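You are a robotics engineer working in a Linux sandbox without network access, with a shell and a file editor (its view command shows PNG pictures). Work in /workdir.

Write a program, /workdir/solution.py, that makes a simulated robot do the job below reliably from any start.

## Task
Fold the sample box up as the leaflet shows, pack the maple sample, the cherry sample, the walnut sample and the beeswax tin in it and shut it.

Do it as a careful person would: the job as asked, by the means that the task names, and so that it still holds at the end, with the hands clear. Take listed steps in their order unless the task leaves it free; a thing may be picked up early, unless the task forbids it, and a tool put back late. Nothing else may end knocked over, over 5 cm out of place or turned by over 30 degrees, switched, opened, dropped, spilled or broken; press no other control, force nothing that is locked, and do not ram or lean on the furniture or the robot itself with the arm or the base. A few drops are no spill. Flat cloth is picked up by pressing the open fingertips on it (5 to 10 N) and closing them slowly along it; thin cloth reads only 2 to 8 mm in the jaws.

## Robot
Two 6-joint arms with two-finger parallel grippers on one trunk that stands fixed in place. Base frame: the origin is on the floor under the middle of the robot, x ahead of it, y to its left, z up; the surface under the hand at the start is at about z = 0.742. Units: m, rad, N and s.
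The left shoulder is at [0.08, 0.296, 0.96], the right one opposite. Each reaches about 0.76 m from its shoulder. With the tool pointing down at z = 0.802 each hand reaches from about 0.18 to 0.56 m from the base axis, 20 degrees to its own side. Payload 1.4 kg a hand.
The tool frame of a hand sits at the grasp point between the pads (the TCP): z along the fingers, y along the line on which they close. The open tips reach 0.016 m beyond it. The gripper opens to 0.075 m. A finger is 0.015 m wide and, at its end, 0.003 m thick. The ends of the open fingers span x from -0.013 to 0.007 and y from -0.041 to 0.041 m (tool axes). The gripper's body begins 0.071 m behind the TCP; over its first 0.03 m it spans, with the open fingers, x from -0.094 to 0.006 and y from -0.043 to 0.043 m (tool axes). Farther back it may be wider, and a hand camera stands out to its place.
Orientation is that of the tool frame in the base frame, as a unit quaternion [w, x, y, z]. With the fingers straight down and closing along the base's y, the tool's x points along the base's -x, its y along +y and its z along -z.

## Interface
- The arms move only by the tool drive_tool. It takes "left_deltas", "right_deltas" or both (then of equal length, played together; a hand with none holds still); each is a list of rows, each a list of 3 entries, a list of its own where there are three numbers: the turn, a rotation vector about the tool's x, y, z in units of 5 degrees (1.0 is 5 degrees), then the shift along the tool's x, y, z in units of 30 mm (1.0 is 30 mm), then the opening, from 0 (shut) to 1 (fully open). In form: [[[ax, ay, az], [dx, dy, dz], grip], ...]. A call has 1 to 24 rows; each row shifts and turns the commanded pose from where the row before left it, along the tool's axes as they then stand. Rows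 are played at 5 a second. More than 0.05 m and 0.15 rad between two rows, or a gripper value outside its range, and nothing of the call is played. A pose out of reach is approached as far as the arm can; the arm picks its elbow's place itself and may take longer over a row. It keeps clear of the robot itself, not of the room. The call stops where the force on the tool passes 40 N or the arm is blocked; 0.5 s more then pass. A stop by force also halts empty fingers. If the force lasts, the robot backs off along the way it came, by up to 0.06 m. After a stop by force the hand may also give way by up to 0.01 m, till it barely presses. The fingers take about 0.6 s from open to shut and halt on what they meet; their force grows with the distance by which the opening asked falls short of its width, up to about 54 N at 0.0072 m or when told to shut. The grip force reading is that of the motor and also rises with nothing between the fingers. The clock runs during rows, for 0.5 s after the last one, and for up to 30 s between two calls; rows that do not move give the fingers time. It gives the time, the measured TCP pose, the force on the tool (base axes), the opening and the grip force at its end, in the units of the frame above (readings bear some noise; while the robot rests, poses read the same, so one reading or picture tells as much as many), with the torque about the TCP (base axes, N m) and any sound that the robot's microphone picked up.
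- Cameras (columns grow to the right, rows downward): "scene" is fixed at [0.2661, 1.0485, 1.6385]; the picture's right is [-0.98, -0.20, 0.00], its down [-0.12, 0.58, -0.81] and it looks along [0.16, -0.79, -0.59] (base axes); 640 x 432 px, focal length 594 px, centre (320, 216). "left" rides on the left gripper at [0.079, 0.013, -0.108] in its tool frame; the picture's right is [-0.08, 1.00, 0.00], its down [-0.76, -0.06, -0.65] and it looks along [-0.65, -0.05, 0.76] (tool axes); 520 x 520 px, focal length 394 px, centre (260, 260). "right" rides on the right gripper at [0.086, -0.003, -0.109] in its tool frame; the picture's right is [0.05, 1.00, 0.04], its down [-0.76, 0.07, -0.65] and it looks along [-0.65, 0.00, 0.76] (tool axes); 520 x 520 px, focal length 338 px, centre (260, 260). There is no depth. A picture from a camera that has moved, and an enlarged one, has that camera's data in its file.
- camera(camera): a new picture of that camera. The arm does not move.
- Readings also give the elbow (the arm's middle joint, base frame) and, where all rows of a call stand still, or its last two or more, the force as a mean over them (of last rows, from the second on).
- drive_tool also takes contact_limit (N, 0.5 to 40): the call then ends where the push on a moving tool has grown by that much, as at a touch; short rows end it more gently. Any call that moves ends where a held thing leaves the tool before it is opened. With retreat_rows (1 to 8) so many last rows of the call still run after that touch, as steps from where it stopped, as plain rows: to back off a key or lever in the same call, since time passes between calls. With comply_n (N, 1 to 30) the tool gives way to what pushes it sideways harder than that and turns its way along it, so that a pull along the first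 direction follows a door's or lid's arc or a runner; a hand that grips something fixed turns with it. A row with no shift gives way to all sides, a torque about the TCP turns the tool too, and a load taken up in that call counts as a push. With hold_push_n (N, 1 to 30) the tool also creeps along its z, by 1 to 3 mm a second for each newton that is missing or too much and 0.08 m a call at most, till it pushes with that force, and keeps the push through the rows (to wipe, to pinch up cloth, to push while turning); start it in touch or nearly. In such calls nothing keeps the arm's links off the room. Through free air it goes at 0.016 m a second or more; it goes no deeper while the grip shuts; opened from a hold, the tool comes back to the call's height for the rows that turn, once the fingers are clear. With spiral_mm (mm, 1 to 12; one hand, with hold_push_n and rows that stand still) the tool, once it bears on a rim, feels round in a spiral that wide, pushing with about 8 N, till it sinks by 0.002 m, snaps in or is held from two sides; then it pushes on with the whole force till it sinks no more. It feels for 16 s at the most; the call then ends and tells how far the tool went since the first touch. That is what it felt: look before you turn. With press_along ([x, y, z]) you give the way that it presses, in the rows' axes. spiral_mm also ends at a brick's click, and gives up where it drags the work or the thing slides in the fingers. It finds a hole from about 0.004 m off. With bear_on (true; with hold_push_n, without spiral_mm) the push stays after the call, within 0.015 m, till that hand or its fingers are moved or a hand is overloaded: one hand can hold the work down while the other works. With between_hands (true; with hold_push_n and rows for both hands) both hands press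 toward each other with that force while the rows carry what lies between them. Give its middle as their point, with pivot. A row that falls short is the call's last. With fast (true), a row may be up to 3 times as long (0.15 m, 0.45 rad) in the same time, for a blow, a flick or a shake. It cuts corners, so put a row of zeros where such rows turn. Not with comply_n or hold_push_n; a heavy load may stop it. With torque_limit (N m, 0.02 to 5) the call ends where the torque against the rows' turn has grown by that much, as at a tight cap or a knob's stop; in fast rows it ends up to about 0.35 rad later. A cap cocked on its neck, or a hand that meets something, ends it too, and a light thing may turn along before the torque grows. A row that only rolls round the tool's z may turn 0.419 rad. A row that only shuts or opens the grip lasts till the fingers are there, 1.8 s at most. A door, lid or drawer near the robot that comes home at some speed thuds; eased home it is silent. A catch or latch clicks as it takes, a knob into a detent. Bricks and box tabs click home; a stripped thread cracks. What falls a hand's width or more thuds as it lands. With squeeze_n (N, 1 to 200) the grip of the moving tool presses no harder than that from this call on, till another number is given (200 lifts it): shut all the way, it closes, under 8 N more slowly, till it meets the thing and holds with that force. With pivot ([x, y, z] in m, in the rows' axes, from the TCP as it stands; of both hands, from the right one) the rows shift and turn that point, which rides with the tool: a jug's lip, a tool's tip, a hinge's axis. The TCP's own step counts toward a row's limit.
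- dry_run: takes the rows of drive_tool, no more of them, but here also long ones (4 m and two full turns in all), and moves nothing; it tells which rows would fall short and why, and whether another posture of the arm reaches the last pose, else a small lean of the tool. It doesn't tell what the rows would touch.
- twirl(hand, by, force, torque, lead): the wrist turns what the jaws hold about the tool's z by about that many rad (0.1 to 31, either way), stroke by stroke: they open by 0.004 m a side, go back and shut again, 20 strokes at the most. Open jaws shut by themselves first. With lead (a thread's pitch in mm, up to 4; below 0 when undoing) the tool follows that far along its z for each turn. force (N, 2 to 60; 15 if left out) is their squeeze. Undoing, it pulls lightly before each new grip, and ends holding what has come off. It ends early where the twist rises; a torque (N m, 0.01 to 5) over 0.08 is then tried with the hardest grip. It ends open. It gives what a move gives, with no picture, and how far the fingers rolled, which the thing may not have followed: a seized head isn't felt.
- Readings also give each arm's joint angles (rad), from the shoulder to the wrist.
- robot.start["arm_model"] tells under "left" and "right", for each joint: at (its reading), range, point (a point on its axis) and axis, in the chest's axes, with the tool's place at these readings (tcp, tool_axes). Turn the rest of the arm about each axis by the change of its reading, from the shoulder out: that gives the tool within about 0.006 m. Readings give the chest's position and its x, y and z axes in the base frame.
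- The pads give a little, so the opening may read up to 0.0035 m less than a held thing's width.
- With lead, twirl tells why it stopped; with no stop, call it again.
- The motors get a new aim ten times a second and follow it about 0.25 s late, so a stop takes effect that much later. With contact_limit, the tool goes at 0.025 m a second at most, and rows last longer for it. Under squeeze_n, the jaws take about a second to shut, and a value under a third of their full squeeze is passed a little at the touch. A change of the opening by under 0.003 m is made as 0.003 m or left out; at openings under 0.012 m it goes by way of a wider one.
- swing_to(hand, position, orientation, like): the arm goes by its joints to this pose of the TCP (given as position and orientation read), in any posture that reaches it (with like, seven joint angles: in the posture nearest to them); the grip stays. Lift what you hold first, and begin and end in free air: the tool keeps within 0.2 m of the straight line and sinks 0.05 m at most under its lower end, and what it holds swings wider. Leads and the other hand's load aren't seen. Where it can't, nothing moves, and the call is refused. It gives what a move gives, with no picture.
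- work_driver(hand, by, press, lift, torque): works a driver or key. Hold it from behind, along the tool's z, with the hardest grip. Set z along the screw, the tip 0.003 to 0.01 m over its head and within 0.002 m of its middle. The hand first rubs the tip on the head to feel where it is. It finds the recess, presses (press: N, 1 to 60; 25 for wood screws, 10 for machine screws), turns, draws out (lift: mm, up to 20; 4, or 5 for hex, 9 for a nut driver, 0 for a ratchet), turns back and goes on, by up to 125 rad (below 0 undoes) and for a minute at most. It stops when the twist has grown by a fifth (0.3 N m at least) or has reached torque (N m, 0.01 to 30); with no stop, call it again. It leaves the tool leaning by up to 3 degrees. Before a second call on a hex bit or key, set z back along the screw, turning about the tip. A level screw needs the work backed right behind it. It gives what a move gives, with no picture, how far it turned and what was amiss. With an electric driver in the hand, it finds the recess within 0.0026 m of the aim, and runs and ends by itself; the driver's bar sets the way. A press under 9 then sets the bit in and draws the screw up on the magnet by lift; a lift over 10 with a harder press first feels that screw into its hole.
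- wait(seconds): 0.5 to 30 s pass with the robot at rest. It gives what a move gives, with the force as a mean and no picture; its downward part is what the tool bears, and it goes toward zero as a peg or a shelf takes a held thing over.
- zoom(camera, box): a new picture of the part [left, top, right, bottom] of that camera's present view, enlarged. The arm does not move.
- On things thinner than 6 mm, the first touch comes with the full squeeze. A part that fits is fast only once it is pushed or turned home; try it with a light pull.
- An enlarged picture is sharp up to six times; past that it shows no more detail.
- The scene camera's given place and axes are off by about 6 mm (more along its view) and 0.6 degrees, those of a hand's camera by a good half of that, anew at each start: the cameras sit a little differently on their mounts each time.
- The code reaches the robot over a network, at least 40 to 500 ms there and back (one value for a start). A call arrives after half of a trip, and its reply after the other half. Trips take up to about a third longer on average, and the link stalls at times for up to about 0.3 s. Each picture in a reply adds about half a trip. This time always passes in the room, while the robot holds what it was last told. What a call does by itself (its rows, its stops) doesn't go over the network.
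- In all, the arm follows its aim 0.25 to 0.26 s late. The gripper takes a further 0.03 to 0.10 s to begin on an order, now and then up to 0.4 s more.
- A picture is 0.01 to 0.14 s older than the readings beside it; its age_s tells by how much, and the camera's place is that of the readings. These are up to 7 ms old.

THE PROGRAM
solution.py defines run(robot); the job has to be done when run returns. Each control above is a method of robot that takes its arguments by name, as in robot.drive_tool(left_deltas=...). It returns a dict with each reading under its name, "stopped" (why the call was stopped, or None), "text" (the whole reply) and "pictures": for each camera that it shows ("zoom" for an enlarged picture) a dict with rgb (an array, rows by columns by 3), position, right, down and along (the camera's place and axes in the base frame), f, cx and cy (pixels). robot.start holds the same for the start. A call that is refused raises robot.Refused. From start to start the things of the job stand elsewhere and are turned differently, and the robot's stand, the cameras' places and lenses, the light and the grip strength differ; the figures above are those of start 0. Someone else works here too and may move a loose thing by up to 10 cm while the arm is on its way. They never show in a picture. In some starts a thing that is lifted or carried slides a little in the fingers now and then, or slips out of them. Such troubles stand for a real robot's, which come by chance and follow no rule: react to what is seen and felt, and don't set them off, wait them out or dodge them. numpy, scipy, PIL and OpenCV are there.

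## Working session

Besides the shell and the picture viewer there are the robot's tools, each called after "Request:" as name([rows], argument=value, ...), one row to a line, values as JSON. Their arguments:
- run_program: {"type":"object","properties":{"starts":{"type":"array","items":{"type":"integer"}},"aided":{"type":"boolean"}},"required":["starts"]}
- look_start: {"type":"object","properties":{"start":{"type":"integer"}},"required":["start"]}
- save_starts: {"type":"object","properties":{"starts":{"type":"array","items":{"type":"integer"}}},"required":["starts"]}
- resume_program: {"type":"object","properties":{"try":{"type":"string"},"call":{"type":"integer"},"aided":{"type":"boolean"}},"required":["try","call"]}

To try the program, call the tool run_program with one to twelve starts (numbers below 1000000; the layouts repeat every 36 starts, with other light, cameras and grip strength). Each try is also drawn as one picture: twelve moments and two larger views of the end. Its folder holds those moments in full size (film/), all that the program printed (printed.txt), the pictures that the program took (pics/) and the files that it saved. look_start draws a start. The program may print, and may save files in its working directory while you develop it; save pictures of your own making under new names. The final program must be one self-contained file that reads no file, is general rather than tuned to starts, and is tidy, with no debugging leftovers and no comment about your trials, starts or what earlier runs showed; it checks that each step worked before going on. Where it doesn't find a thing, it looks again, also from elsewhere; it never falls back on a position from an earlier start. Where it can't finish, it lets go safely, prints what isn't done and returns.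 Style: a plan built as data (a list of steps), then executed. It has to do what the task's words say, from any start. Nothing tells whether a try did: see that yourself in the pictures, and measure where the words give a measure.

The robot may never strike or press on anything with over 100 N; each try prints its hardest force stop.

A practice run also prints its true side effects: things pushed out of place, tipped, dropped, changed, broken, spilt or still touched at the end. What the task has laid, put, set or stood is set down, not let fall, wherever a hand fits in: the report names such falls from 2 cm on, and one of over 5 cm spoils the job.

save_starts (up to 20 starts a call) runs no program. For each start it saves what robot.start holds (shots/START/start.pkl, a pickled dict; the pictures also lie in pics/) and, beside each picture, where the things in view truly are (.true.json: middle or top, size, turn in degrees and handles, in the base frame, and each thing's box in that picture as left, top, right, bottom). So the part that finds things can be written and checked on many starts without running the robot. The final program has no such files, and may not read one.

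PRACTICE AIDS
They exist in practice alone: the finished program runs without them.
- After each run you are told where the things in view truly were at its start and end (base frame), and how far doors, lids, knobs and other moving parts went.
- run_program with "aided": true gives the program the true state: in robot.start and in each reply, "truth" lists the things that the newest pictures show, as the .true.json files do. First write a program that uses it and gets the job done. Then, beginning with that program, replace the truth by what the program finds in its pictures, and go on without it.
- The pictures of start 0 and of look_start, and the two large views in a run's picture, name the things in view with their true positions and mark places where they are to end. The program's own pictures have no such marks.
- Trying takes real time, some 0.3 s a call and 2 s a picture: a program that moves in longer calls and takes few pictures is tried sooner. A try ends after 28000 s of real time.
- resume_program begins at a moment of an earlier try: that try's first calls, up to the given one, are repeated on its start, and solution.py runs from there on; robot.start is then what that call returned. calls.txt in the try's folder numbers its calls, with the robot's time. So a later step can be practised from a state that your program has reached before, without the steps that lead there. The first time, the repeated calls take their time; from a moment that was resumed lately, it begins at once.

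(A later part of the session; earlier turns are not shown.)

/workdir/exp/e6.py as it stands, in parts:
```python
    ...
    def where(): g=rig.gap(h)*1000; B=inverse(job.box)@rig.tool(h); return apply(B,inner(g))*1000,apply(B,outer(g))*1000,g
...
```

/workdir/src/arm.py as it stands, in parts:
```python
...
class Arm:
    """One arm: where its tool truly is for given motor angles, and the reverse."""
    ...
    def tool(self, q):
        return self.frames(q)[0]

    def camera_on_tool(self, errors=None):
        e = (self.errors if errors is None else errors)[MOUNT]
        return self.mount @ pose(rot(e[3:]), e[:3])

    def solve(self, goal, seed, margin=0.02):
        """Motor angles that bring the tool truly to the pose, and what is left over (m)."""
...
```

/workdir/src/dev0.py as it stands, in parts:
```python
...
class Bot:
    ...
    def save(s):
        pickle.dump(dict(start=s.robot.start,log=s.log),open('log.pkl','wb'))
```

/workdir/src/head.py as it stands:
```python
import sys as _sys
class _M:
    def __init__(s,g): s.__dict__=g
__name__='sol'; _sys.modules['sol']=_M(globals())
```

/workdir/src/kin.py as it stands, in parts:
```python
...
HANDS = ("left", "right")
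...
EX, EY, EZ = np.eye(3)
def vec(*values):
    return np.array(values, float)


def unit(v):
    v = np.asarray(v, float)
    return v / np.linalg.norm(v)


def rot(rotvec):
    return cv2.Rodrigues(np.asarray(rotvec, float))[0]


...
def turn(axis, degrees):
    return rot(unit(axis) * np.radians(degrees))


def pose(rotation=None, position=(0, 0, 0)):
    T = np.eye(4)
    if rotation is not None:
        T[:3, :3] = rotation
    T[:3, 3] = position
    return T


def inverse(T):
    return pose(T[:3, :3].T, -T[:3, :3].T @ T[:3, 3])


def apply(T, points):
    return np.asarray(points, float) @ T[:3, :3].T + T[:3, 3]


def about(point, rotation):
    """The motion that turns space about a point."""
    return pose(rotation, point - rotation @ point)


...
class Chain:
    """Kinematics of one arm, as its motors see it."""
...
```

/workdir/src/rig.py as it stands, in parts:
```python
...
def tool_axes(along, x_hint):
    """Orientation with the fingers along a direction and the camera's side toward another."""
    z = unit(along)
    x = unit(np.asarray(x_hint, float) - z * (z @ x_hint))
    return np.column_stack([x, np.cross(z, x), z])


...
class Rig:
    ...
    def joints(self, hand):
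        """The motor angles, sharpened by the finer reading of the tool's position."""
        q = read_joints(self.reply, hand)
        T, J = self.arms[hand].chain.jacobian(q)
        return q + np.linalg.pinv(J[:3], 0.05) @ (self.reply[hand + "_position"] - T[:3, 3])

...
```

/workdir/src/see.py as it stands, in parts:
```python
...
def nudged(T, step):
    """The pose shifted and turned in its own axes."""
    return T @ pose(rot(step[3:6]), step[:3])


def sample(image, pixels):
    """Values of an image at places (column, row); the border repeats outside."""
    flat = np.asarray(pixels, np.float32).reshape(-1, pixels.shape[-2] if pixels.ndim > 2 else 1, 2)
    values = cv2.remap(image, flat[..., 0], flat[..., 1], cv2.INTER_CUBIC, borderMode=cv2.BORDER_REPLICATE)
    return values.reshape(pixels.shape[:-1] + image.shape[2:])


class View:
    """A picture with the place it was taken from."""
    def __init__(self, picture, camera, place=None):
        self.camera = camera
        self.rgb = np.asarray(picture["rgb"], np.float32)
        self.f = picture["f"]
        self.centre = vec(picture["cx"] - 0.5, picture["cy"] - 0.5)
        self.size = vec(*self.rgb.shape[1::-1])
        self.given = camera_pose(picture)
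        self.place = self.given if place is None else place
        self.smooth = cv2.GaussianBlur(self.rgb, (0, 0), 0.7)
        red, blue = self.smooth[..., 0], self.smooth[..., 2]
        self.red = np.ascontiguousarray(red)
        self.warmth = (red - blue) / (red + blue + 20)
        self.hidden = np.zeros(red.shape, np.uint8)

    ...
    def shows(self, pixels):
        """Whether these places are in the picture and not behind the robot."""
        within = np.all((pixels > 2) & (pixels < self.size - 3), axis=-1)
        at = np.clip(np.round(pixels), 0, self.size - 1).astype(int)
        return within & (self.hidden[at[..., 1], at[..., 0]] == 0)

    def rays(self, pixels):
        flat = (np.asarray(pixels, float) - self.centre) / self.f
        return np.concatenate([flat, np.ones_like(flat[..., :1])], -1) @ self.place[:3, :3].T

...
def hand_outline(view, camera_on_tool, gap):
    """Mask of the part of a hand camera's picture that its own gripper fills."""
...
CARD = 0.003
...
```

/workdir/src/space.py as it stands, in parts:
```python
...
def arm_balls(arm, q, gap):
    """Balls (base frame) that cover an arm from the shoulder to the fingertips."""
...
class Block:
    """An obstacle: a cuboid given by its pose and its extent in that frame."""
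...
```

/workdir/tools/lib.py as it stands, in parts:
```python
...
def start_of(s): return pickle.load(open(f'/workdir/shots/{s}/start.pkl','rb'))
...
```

```bash
cd /workdir
cat > src/carton.py <<'E'


# ---------------------------------------------------------------- the box

def both_halves(*corners):
    return [(-u, v) for u, v in corners[::-1]] + list(corners)


# The blank in mm; u across, v toward the lid. Name: (parent, point on the crease, way out from it, outline).
MIDDLE_PANELS = {
    "base": (None, (0, 0), (0, 1), both_halves((96.5, -81.5), (96.5, 81.5))),
    "front wall": ("base", (0, -81.5), (0, -1), both_halves((98, -132.5), (98, -81.5))),
    "wall top": ("front wall", (0, -132.5), (0, -1), both_halves((93.5, -139.5), (93.5, -132.5))),
    "inner wall": ("wall top", (0, -139.5), (0, -1), both_halves((91, -187.3), (93.5, -139.5))),
    "back wall": ("base", (0, 81.5), (0, 1), both_halves((96.7, 81.5), (96.7, 132.5))),
    "lid": ("back wall", (0, 132.5), (0, 1), both_halves((92, 132.5), (92, 285.5))),
    "flap": ("lid", (0, 285.5), (0, 1), both_halves((87.5, 285.5), (76, 328)))}
PAIRED_PANELS = {
    "side": ("base", (96.5, 0), (1, 0), [(96.5, -78), (147.5, -78), (147.5, 78), (96.5, 78)]),
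    "front ear": ("side", (96.5, -78), (0, -1), [(99.5, -78), (99.5, -137), (135.5, -137), (145.5, -117), (145.5, -78)]),
    "back ear": ("side", (96.5, 78), (0, 1), [(99.5, 78), (99.5, 137), (135.5, 137), (145.5, 117), (145.5, 78)]),
    "wing": ("lid", (92, 209), (1, 0),
             [(92, 138.5), (103, 142), (115, 151.5), (126, 167), (135, 186), (135, 262), (92, 278.7)])}


class Panel:
    """A stiff piece of the blank, in the flat blank's frame."""

    def __init__(self, parent, crease, out, outline, mirror=1):
        self.parent = parent
        self.crease, self.out = vec(mirror * crease[0], crease[1], 0) / 1000, vec(mirror * out[0], out[1], 0)
        self.axis = np.cross(self.out, EZ)
        self.corners = np.array([(mirror * u, v, 0) for u, v in outline]) / 1000
        self.length = np.max((self.corners - self.crease) @ self.out)
        normals, levels, marks, ways = [EZ, -EZ], [CARD / 2] * 2, [], []
        for a, b in zip(self.corners, np.roll(self.corners, -1, axis=0)):
            normal = unit(np.cross(b - a, EZ))
            normals.append(normal * np.sign(normal @ (a - self.corners.mean(axis=0))))
            levels.append(normals[-1] @ a)
            count = int(np.linalg.norm(b - a) / 0.0065)
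            for share in (np.arange(count) + 0.5) / count:
                marks += [a + (b - a) * share + face * CARD / 2 * EZ for face in (1, -1)]
                ways += [unit(b - a)] * 2
        self.normals, self.levels, self.marks, self.ways = map(np.array, (normals, levels, marks, ways))


class Carton:
    """The box: where its base lies and how far each crease is bent, in degrees."""

    def __init__(self, place):
        self.place = place
        self.near = 1 if place[0, 0] < 0 else -1
        self.panels = {name: Panel(*shape) for name, shape in MIDDLE_PANELS.items()}
        for word, mirror in (("near", self.near), ("far", -self.near)):
            for name, (parent, *shape) in PAIRED_PANELS.items():
                self.panels[f"{word} {name}"] = Panel(f"{word} side" if parent == "side" else parent, *shape, mirror)
        self.angles = dict.fromkeys(self.panels, 0.0)

    def way(self, nearer, lidward, up):
        return self.place[:3, :3] @ vec(self.near * nearer, lidward, up)

    def at(self, nearer, lidward, up):
        """A point given in mm from the middle of the base."""
        return self.place[:3, 3] + self.way(nearer, lidward, up) / 1000

    def frames(self, changes=None):
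        angles, frames = {**self.angles, **(changes or {})}, {None: self.place}
        for name, panel in self.panels.items():
            frames[name] = frames[panel.parent] @ about(panel.crease, turn(panel.axis, angles[name]))
        return frames

    def carried_by(self, name):
        names = [name]
        for other, panel in self.panels.items():
            if panel.parent in names:
                names.append(other)
        return names

    def corners(self):
        frames = self.frames()
        return np.vstack([apply(frames[name], panel.corners) for name, panel in self.panels.items()])

    def blocks(self, changes=None, but=()):
        frames = self.frames(changes)
        return [Block(frames[name], panel.corners.min(axis=0) - CARD / 2 * EZ, panel.corners.max(axis=0) + CARD / 2 * EZ)
                for name, panel in self.panels.items() if name not in but]

    def trace(self, frames, eye, rays):
        """For each ray, the depth at which it meets the card, and what it meets: 2 a face, 1 a cut edge, 0 nothing."""
        depth, kind = np.full(len(rays), 9.0), np.zeros(len(rays), int)
        for name, panel in self.panels.items():
            slope = rays @ frames[name][:3, :3] @ panel.normals.T + 1e-12
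            reach = (panel.levels - panel.normals @ apply(inverse(frames[name]), eye)) / slope
            entries = np.where(slope < 0, reach, -9.0)
            entry = entries.max(axis=1)
            hit = (entry > 0) & (entry < np.where(slope > 0, reach, 9.0).min(axis=1)) & (entry < depth)
            depth[hit], kind[hit] = entry[hit], 1 + (entries[hit].argmax(axis=1) < 2)
        return depth, kind

    def edges(self, view, frames, names):
        """The visible marks on these panels' edges: panel, point, pixel, ways along and across, brighter side."""
        owners = np.concatenate([[name] * len(self.panels[name].marks) for name in names])
        points = np.vstack([apply(frames[name], self.panels[name].marks) for name in names])
        ways = np.vstack([self.panels[name].ways @ frames[name][:3, :3].T for name in names])
        pixels, depth = view.pixels(points), apply(inverse(view.place), points)[:, 2]
        along = view.pixels(points + 0.001 * ways) - pixels
        keep = view.shows(pixels) & (depth > 0.03) & (np.linalg.norm(along, axis=1) * depth > 3e-4 * view.f)
        owners, points, pixels, depth, along = (part[keep] for part in (owners, points, pixels, depth, along))
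        across = along[:, ::-1] * (1, -1) / np.linalg.norm(along, axis=1, keepdims=True)
        (depth_a, kind_a), (depth_b, kind_b) = (
            self.trace(frames, view.place[:3, 3], view.rays(pixels + side * across)) for side in (-0.7, 0.7))
        keep = (np.minimum(depth_a, depth_b) > depth - 0.004) & ((kind_a != kind_b) | (np.abs(depth_a - depth_b) > 0.012))
        return [part[keep] for part in (owners, points, pixels, along, across, np.sign(kind_a - kind_b))]

    def contrast(self, view, edges, offsets):
        """How much each mark looks like its edge at these offsets (pixels) across it."""
        _, _, pixels, along, across, sign = edges
        steps = np.concatenate([offsets - 1, offsets + 1])
        line = pixels[:, None] + across[:, None] * steps[:, None]
        before, after = np.split(sum(sample(view.brown, line + along[:, None] * run) for run in range(-3, 4)) / 7, 2, axis=1)
        change = (before - after) / (before + after + 20)
        return np.where(sign[:, None] == 0, np.abs(change), change * sign[:, None])

    def search(self, views, name, candidates):
        """Sets a crease to the angle whose edges the pictures bear out best."""
        scores = np.zeros(len(candidates))
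        for k, angle in enumerate(candidates):
            for view in views:
                edges = self.edges(view, self.frames({name: angle}), self.carried_by(name))
                if len(edges[0]):
                    contrast = self.contrast(view, edges, np.arange(-2.0, 2.1)).max(axis=1)
                    scores[k] += np.sum(np.clip(contrast, 0, 0.12) - 0.045)
        self.angles[name] = float(candidates[np.argmax(np.convolve(scores, [0.5, 1, 0.5], "same"))])

    def shift(self, view, reach):
        """Moves the model over the table to where the picture's card-coloured parts are."""
        frames = self.frames()
        _, points, pixels, _, across, _ = self.edges(view, frames, self.panels)
        width = 0.006 * view.f / apply(inverse(view.place), points)[:, 2:]
        sides = [self.trace(frames, view.place[:3, 3], view.rays(pixels + side * width * across))[1] > 0 for side in (-1, 1)]
        rim = sides[0] != sides[1]
        if rim.sum() < 10:
            return
        inward = (across * width * np.where(sides[1], 1, -1)[:, None])[rim]
        points, middle = points[rim], points[rim].mean(axis=0)
        card, best = np.clip(view.warmth, -0.04, 0.14), (-np.inf, None)
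        steps = np.arange(-reach, reach + 1e-6, 0.003)
        moves = np.array([(x, y, 0) for x in steps for y in steps])
        for angle in np.arange(-400 * reach, 400 * reach + 0.1, 1.0):
            turned = about(middle, turn(EZ, angle))
            pixels = view.pixels(apply(turned, points) + moves[:, None])
            fit = sum(sample(card, pixels + k * inward) - sample(card, pixels - k * inward) for k in (0.4, 1))
            scores = np.sum(fit * view.shows(pixels), axis=1) - 20 * np.linalg.norm(moves, axis=1) - 0.05 * abs(angle)
            if scores.max() > best[0]:
                best = (scores.max(), pose(None, moves[scores.argmax()]) @ turned)
        self.place = best[1] @ self.place

    def refine(self, views, searches=(0.008, 0.005, 0.003, 0.002, 0.0015)):
        """Fits place and angles to the edges. Tells for each panel how many marks fit and how many were looked for."""
        creases = list(self.panels)[1:]
        loose = [0.3 if abs(self.angles[name]) < 1 and abs(self.angles[self.panels[name].parent]) < 1 else 4 for name in creases]
        spread = np.concatenate([[0.01, 0.01, 0.05], np.radians(loose), ([0.0015] * 3 + [0.006] * 3) * len(views)])
        total = np.zeros(len(spread))
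        for search in searches:
            frames, rows, gaps, tally = self.frames(), [np.diag(1 / spread)], [-total / spread], {}
            for k, view in enumerate(views):
                edges = owners, points, pixels, _, across, _ = self.edges(view, frames, self.panels)
                if not len(owners):
                    continue
                scale = view.f / apply(inverse(view.place), points)[:, 2]
                window = np.maximum(search * scale, 2.0)
                offsets = np.arange(-np.ceil(window.max()), np.ceil(window.max()) + 0.1, 0.25)
                contrast = self.contrast(view, edges, offsets) * np.maximum(1 - 0.5 * (offsets / window[:, None]) ** 4, 0)
                gap, noise = offsets[contrast.argmax(axis=1)], np.maximum(0.0006 * scale, 0.7)
                weight = np.clip(contrast.max(axis=1) / 0.06 - 0.5, 0, 1) / (1 + (2 * gap / window) ** 2) / noise
                motions = [EX + 0 * points, EY + 0 * points, np.cross(EZ, points - self.place[:3, 3])]
                for name in creases:
                    panel, T = self.panels[name], frames[name]
                    motions.append(np.cross(T[:3, :3] @ panel.axis, points - apply(T, panel.crease))
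                                   * np.isin(owners, self.carried_by(name))[:, None])
                for other in range(len(views)):
                    motions += [-(other == k) * (axis + 0 * points) for axis in np.eye(3)]
                    motions += [-(other == k) * np.cross(axis, points - view.place[:3, 3]) for axis in np.eye(3)]
                slopes = np.sum((view.pixels(points + 1e-5 * np.array(motions)) - pixels) * across, axis=2).T * 1e5
                rows.append(slopes * weight[:, None])
                gaps.append(gap * weight)
                fits = (contrast.max(axis=1) > 0.05) & (np.abs(gap) < 1.7 * noise)
                for name in self.panels:
                    tally[name] = tally.get(name, 0) + vec(fits[owners == name].sum(), np.sum(owners == name))
            step = np.linalg.lstsq(np.vstack(rows), np.concatenate(gaps), rcond=None)[0]
            total += step
            self.place = pose(rot(EZ * step[2]) @ self.place[:3, :3], self.place[:3, 3] + (*step[:2], 0))
            for name, change in zip(creases, step[3:]):
                self.angles[name] += np.degrees(change)
            for view, change in zip(views, step[3 + len(creases):].reshape(-1, 6)):
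                view.place = pose(rot(change[3:]) @ view.place[:3, :3], view.place[:3, 3] + change[:3])
        return {name: tally.get(name, vec(0, 0)) for name in self.panels}
E
python3 - <<'E'
s=open('/workdir/src/see.py').read()
s=s.replace("        self.hidden = np.zeros(red.shape","        self.brown = np.maximum(red - 0.5 * blue, 0)\n        self.hidden = np.zeros(red.shape")
s=s.replace('''    def rays(self''','''    def hide(self, balls):
        """Marks what these balls (x, y, z, radius) cover."""
        depths = apply(inverse(self.place), balls[:, :3])[:, 2]
        for pixel, depth, radius in zip(self.pixels(balls[:, :3]), depths, balls[:, 3]):
            slant = np.linalg.norm(self.rays(pixel))
            if depth > radius and slant < 2:
                cv2.circle(self.hidden, np.round(pixel).astype(int), int(self.f * radius / depth * slant) + 3, 1, -1)

    def rays(self''')
open('/workdir/src/see.py','w').write(s)
E
echo "kin.py see.py arm.py rig.py space.py carton.py job0.py" > src/ORDER
cat >> tools/lib.py <<'E'
from PIL import Image, ImageDraw
def tname(c,n):
    n=n.replace('near','right' if c.near>0 else 'left').replace('far','left' if c.near>0 else 'right')
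    return n.replace('wing','lid wing').replace('flap','lid flap')
def overlay(c,v,sc=1.0,txt=''):
    im=Image.fromarray(v.rgb.astype(np.uint8)); im=im.resize((int(im.width*sc),int(im.height*sc)),Image.LANCZOS); d=ImageDraw.Draw(im)
    e=c.edges(v,c.frames(),c.panels)
    for p,s in zip((e[2]+.5)*sc-.5,e[5]): d.rectangle([p[0]-.5,p[1]-.5,p[0]+.6,p[1]+.6],fill=(0,255,0) if s else (0,255,255))
    d.text((3,3),txt,fill='yellow'); return im
def montage(ims,cols,path='/tmp/m.png'):
    w=max(i.width for i in ims);h=max(i.height for i in ims); M=Image.new('RGB',(w*cols,h*((len(ims)+cols-1)//cols)))
    for k,i in enumerate(ims): M.paste(i,((k%cols)*w,(k//cols)*h))
    M.save(path)
E
cat > /tmp/t.py <<'E'
exec(open('/workdir/tools/lib.py').read())
job,n,start=pickle.load(open('runs/030_start2/ck_end.pkl','rb')); rig=job.rig; ims=[]
for r in ('026','027','028','030'):
  for e in pickle.load(open(f'runs/{r}_start2/log.pkl','rb'))['log']:
    if e['kind']!='pic' or e['cam']!='right' or 'right side' not in e['truth']: continue
    rig.reply=e['r']; arm=rig.arms['right']
    v=View(e['pic'],'right',rig.tool('right')@arm.camera_on_tool()); v.hidden=hand_outline(v,arm.camera_on_tool(),rig.gap('right'))
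    v.hide(arm_balls(rig.arms['left'],rig.joints('left'),0))
    c=Carton(nudged(job.box,vec(.006,-.005,0,0,0,.03))); t=e['truth']['right side']['now']; c.angles['near side']=t+10; t0=time.time()
    c.shift(v,0.015); c.search([v],'near side',np.arange(0,160,2.)); a0=c.angles['near side']; ta=c.refine([v])
    print(r,e['tag'],t,'->',a0,'%.1f'%c.angles['near side'],ta['near side'],sum(ta.values()),(c.place[:2,3]-e['truth']['sample box']['centre'][:2])*1000,'%.1fs'%(time.time()-t0))
    if e['tag'] in('away','off','rel','again') or abs(t-c.angles['near side'])>5: ims.append(overlay(c,v,.75,r+e['tag']))
montage(ims[:8],4)
E
python3 /tmp/t.py
```

```text
026 beside 12.4 -> 22.0 12.2 [18. 22.] [35. 42.] [ 7.4  -0.62] 0.3s
026 in 11.6 -> 22.0 13.2 [10. 10.] [27. 27.] [3.86 3.74] 0.3s
026 in 21.3 -> 32.0 21.2 [ 9. 10.] [25. 28.] [4.58 6.94] 0.3s
026 in 30.0 -> 40.0 29.6 [12. 12.] [27. 27.] [6.66 3.21] 0.3s
026 push70 45.4 -> 56.0 45.0 [10. 10.] [26. 28.] [4.25 6.42] 0.3s
026 rel 21.5 -> 32.0 21.8 [10. 10.] [24. 28.] [1.79 8.39] 0.3s
026 push90 39.6 -> 52.0 49.6 [9. 9.] [17. 23.] [0.52 4.22] 0.3s
026 rel 20.3 -> 32.0 20.9 [14. 14.] [27. 30.] [1.12 7.05] 0.3s
026 push105 20.3 -> 32.0 18.2 [48. 48.] [85. 89.] [3.53 6.29] 0.4s
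026 rel 20.3 -> 32.0 20.2 [22. 23.] [34. 42.] [1.95 9.3 ] 0.3s
026 push120 20.3 -> 34.0 19.0 [48. 48.] [80. 85.] [4.12 7.02] 0.3s
026 rel 20.3 -> 32.0 19.9 [29. 29.] [46. 54.] [ 1.52 11.19] 0.3s
026 20s 20.3 -> 32.0 19.9 [29. 29.] [44. 54.] [ 1.25 11.75] 0.2s
026 push135 20.3 -> 32.0 18.7 [45. 45.] [82. 84.] [5.53 5.44] 0.2s
026 rel 20.3 -> 32.0 19.6 [39. 39.] [60. 61.] [6.04 3.58] 0.3s
027 push60 42.1 -> 52.0 41.6 [10. 10.] [26. 32.] [2.23 9.62] 0.3s
027 rel 17.4 -> 28.0 18.5 [12. 12.] [28. 29.] [2.71 4.54] 0.3s
027 off 16.8 -> 28.0 17.5 [18. 19.] [29. 33.] [3.89 2.78] 0.3s
027 push90 16.8 -> 26.0 14.8 [46. 46.] [87. 88.] [5.96 1.52] 0.3s
027 rel 16.8 -> 28.0 16.8 [25. 25.] [47. 52.] [2.95 9.43] 0.3s
027 off 16.8 -> 26.0 17.4 [17. 18.] [35. 39.] [5.05 5.  ] 0.3s
027 push110 16.8 -> 22.0 16.5 [45. 45.] [79. 81.] [4.76 5.05] 0.3s
027 rel 16.8 -> 30.0 16.4 [38. 38.] [60. 60.] [6.27 0.91] 0.3s
027 off 16.8 -> 28.0 16.4 [29. 29.] [53. 55.] [4.46 5.77] 0.3s
027 push130 16.8 -> 16.0 16.9 [43. 43.] [77. 81.] [4.89 5.75] 0.3s
027 rel 16.8 -> 24.0 14.9 [41. 41.] [77. 78.] [6.62 0.77] 0.3s
027 off 16.8 -> 26.0 14.8 [37. 37.] [62. 64.] [4.66 5.89] 0.3s
027 20s 16.8 -> 26.0 14.7 [37. 37.] [63. 64.] [4.68 5.86] 0.3s
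027 push150 16.8 -> 20.0 20.3 [38. 38.] [75. 77.] [5.82 3.94] 0.3s
027 rel 16.8 -> 28.0 19.9 [42. 42.] [78. 83.] [6.28 1.88] 0.2s
027 off 16.8 -> 26.0 16.3 [40. 40.] [76. 76.] [ 7.09 -0.03] 0.3s
028 push70 62.5 -> 82.0 82.8 [14. 24.] [19. 39.] [-4.54  2.35] 0.2s
028 rel 29.9 -> 40.0 29.7 [12. 12.] [25. 26.] [3.84 4.11] 0.3s
028 off 29.9 -> 42.0 29.7 [22. 23.] [35. 37.] [4.21 3.66] 0.3s
028 push95 90.5 -> 90.0 89.8 [21. 21.] [40. 42.] [5.28 7.02] 0.3s
028 rel 46.4 -> 58.0 55.5 [11. 11.] [19. 19.] [-3.07 -0.8 ] 0.3s
028 off 46.4 -> 58.0 54.9 [22. 22.] [28. 28.] [-0.4  -5.06] 0.3s
028 push120 119.8 -> 120.0 119.3 [31. 31.] [61. 63.] [6.88 1.77] 0.3s
028 rel 63.1 -> 72.0 71.5 [0. 7.] [ 3. 23.] [-9.3   8.31] 0.3s
028 off 63.1 -> 156.0 156.2 [34. 54.] [61. 90.] [0.32 2.96] 0.3s
028 20s 63.1 -> 156.0 156.0 [34. 54.] [61. 90.] [0.34 2.97] 0.2s
028 push140 63.1 -> 74.0 63.5 [34. 34.] [68. 69.] [4.84 2.2 ] 0.2s
028 rel 28.6 -> 38.0 28.6 [13. 13.] [29. 33.] [2.16 7.32] 0.2s
028 off 43.5 -> 56.0 52.8 [23. 23.] [28. 30.] [ 0.52 -4.17] 0.2s
030 push125 125.7 -> 128.0 125.6 [34. 34.] [64. 65.] [ 7.9  -1.83] 0.2s
030 push135 134.5 -> 134.0 134.5 [32. 34.] [68. 71.] [6.05 1.9 ] 0.3s
030 push145 137.7 -> 140.0 138.1 [30. 33.] [66. 70.] [5.66 2.52] 0.3s
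030 push155 142.5 -> 156.0 145.7 [26. 33.] [67. 76.] [4.42 4.08] 0.3s
030 off 81.6 -> 80.0 80.1 [32. 46.] [43. 61.] [ 2.07 11.73] 0.3s
030 again 140.2 -> 156.0 143.9 [28. 38.] [64. 76.] [4.94 3.6 ] 0.3s
030 held 140.2 -> 142.0 140.6 [28. 37.] [63. 73.] [4.96 3.59] 0.3s
030 off 82.6 -> 82.0 81.1 [32. 46.] [42. 61.] [ 1.22 11.68] 0.3s
```

View /tmp/m.png

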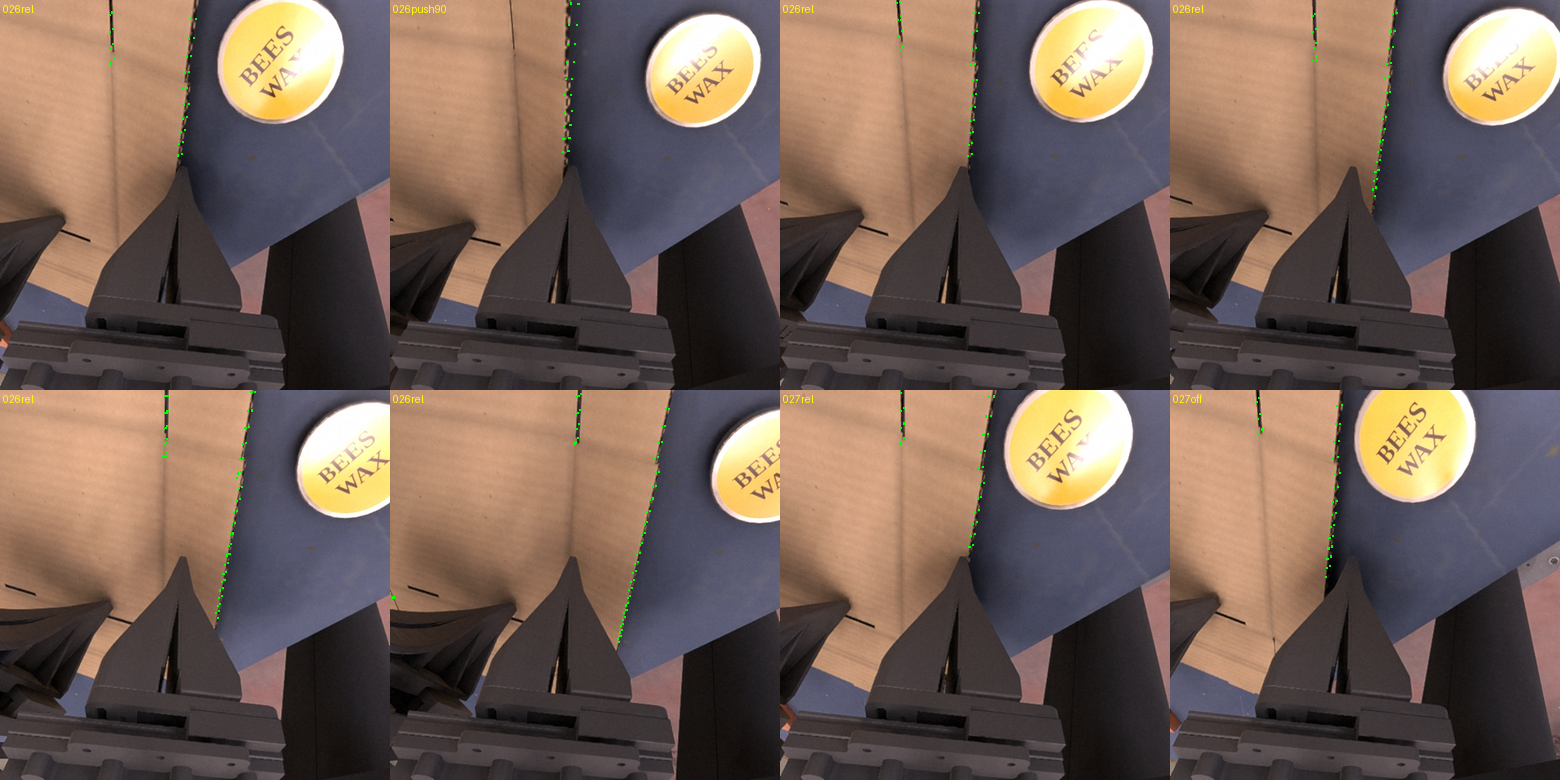

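```bash
cd /workdir && ls src
cat > /tmp/t.py <<'E'
exec(open('/workdir/tools/lib.py').read())
st=start_of(2)
np.set_printoptions(precision=4)
for h in HANDS:
    c=Chain(st,h); T,p,a=c.frames(vec(0,0,np.pi/2,0,np.pi/2,0)); print(h); print(np.c_[p,a]); print(T)
print(c.low,c.high)
t=time.time()
arm=Arm(st,'right')
for i in range(20): arm.solve(pose(tool_axes((0.3,0.3,-1),-EY),(0.45,0,0.76)),vec(.5,.5,1.4,1,1.57,0))
print((time.time()-t)/20)
t=time.time()
for i in range(100): arm_balls(arm,vec(.5,.5,1.4,1,1.57,0),0.03)
print((time.time()-t)/100)
E
python3 /tmp/t.py
```

```text
ORDER
arm.py
carton.py
dev.py
dev0.py
head.py
job0.py
kin.py
rig.py
see.py
space.py
left
[[ 0.0599  0.3001  0.9191  0.      0.     -1.    ]
 [ 0.0799  0.3001  0.96   -0.0004  1.     -0.    ]
 [ 0.0799  0.3001  1.224  -0.0004  1.     -0.    ]
 [ 0.3249  0.3002  1.284  -0.0004  1.     -0.    ]
 [ 0.3989  0.3003  1.3235 -0.0001 -0.      1.    ]
 [ 0.4342  0.3003  1.2841 -1.     -0.0003 -0.0001]]
[[ 0.0001 -0.0003  1.      0.5652]
 [ 0.      1.      0.0003  0.3003]
 [-1.      0.      0.0001  1.24  ]
 [ 0.      0.      0.      1.    ]]
right
[[ 0.0601 -0.2999  0.9191  0.      0.      1.    ]
 [ 0.0801 -0.2998  0.96   -0.0004  1.      0.    ]
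 [ 0.0801 -0.2999  1.224  -0.0004  1.      0.    ]
 [ 0.3251 -0.2998  1.284  -0.0004  1.      0.    ]
 [ 0.3992 -0.2997  1.3235  0.      0.0001 -1.    ]
 [ 0.4345 -0.2997  1.284   1.      0.0003 -0.    ]]
[[-0.     -0.0004  1.      0.5654]
 [ 0.0001  1.      0.0004 -0.2996]
 [-1.      0.0001 -0.      1.24  ]
 [ 0.      0.      0.      1.    ]]
[-2.5831 -1.5359  0.0349 -1.5359  0.0349 -2.0595] [3.0194 2.0595 3.0543 1.5359 3.1067 2.0595]
0.0051214337348937985
0.0005566120147705078
```

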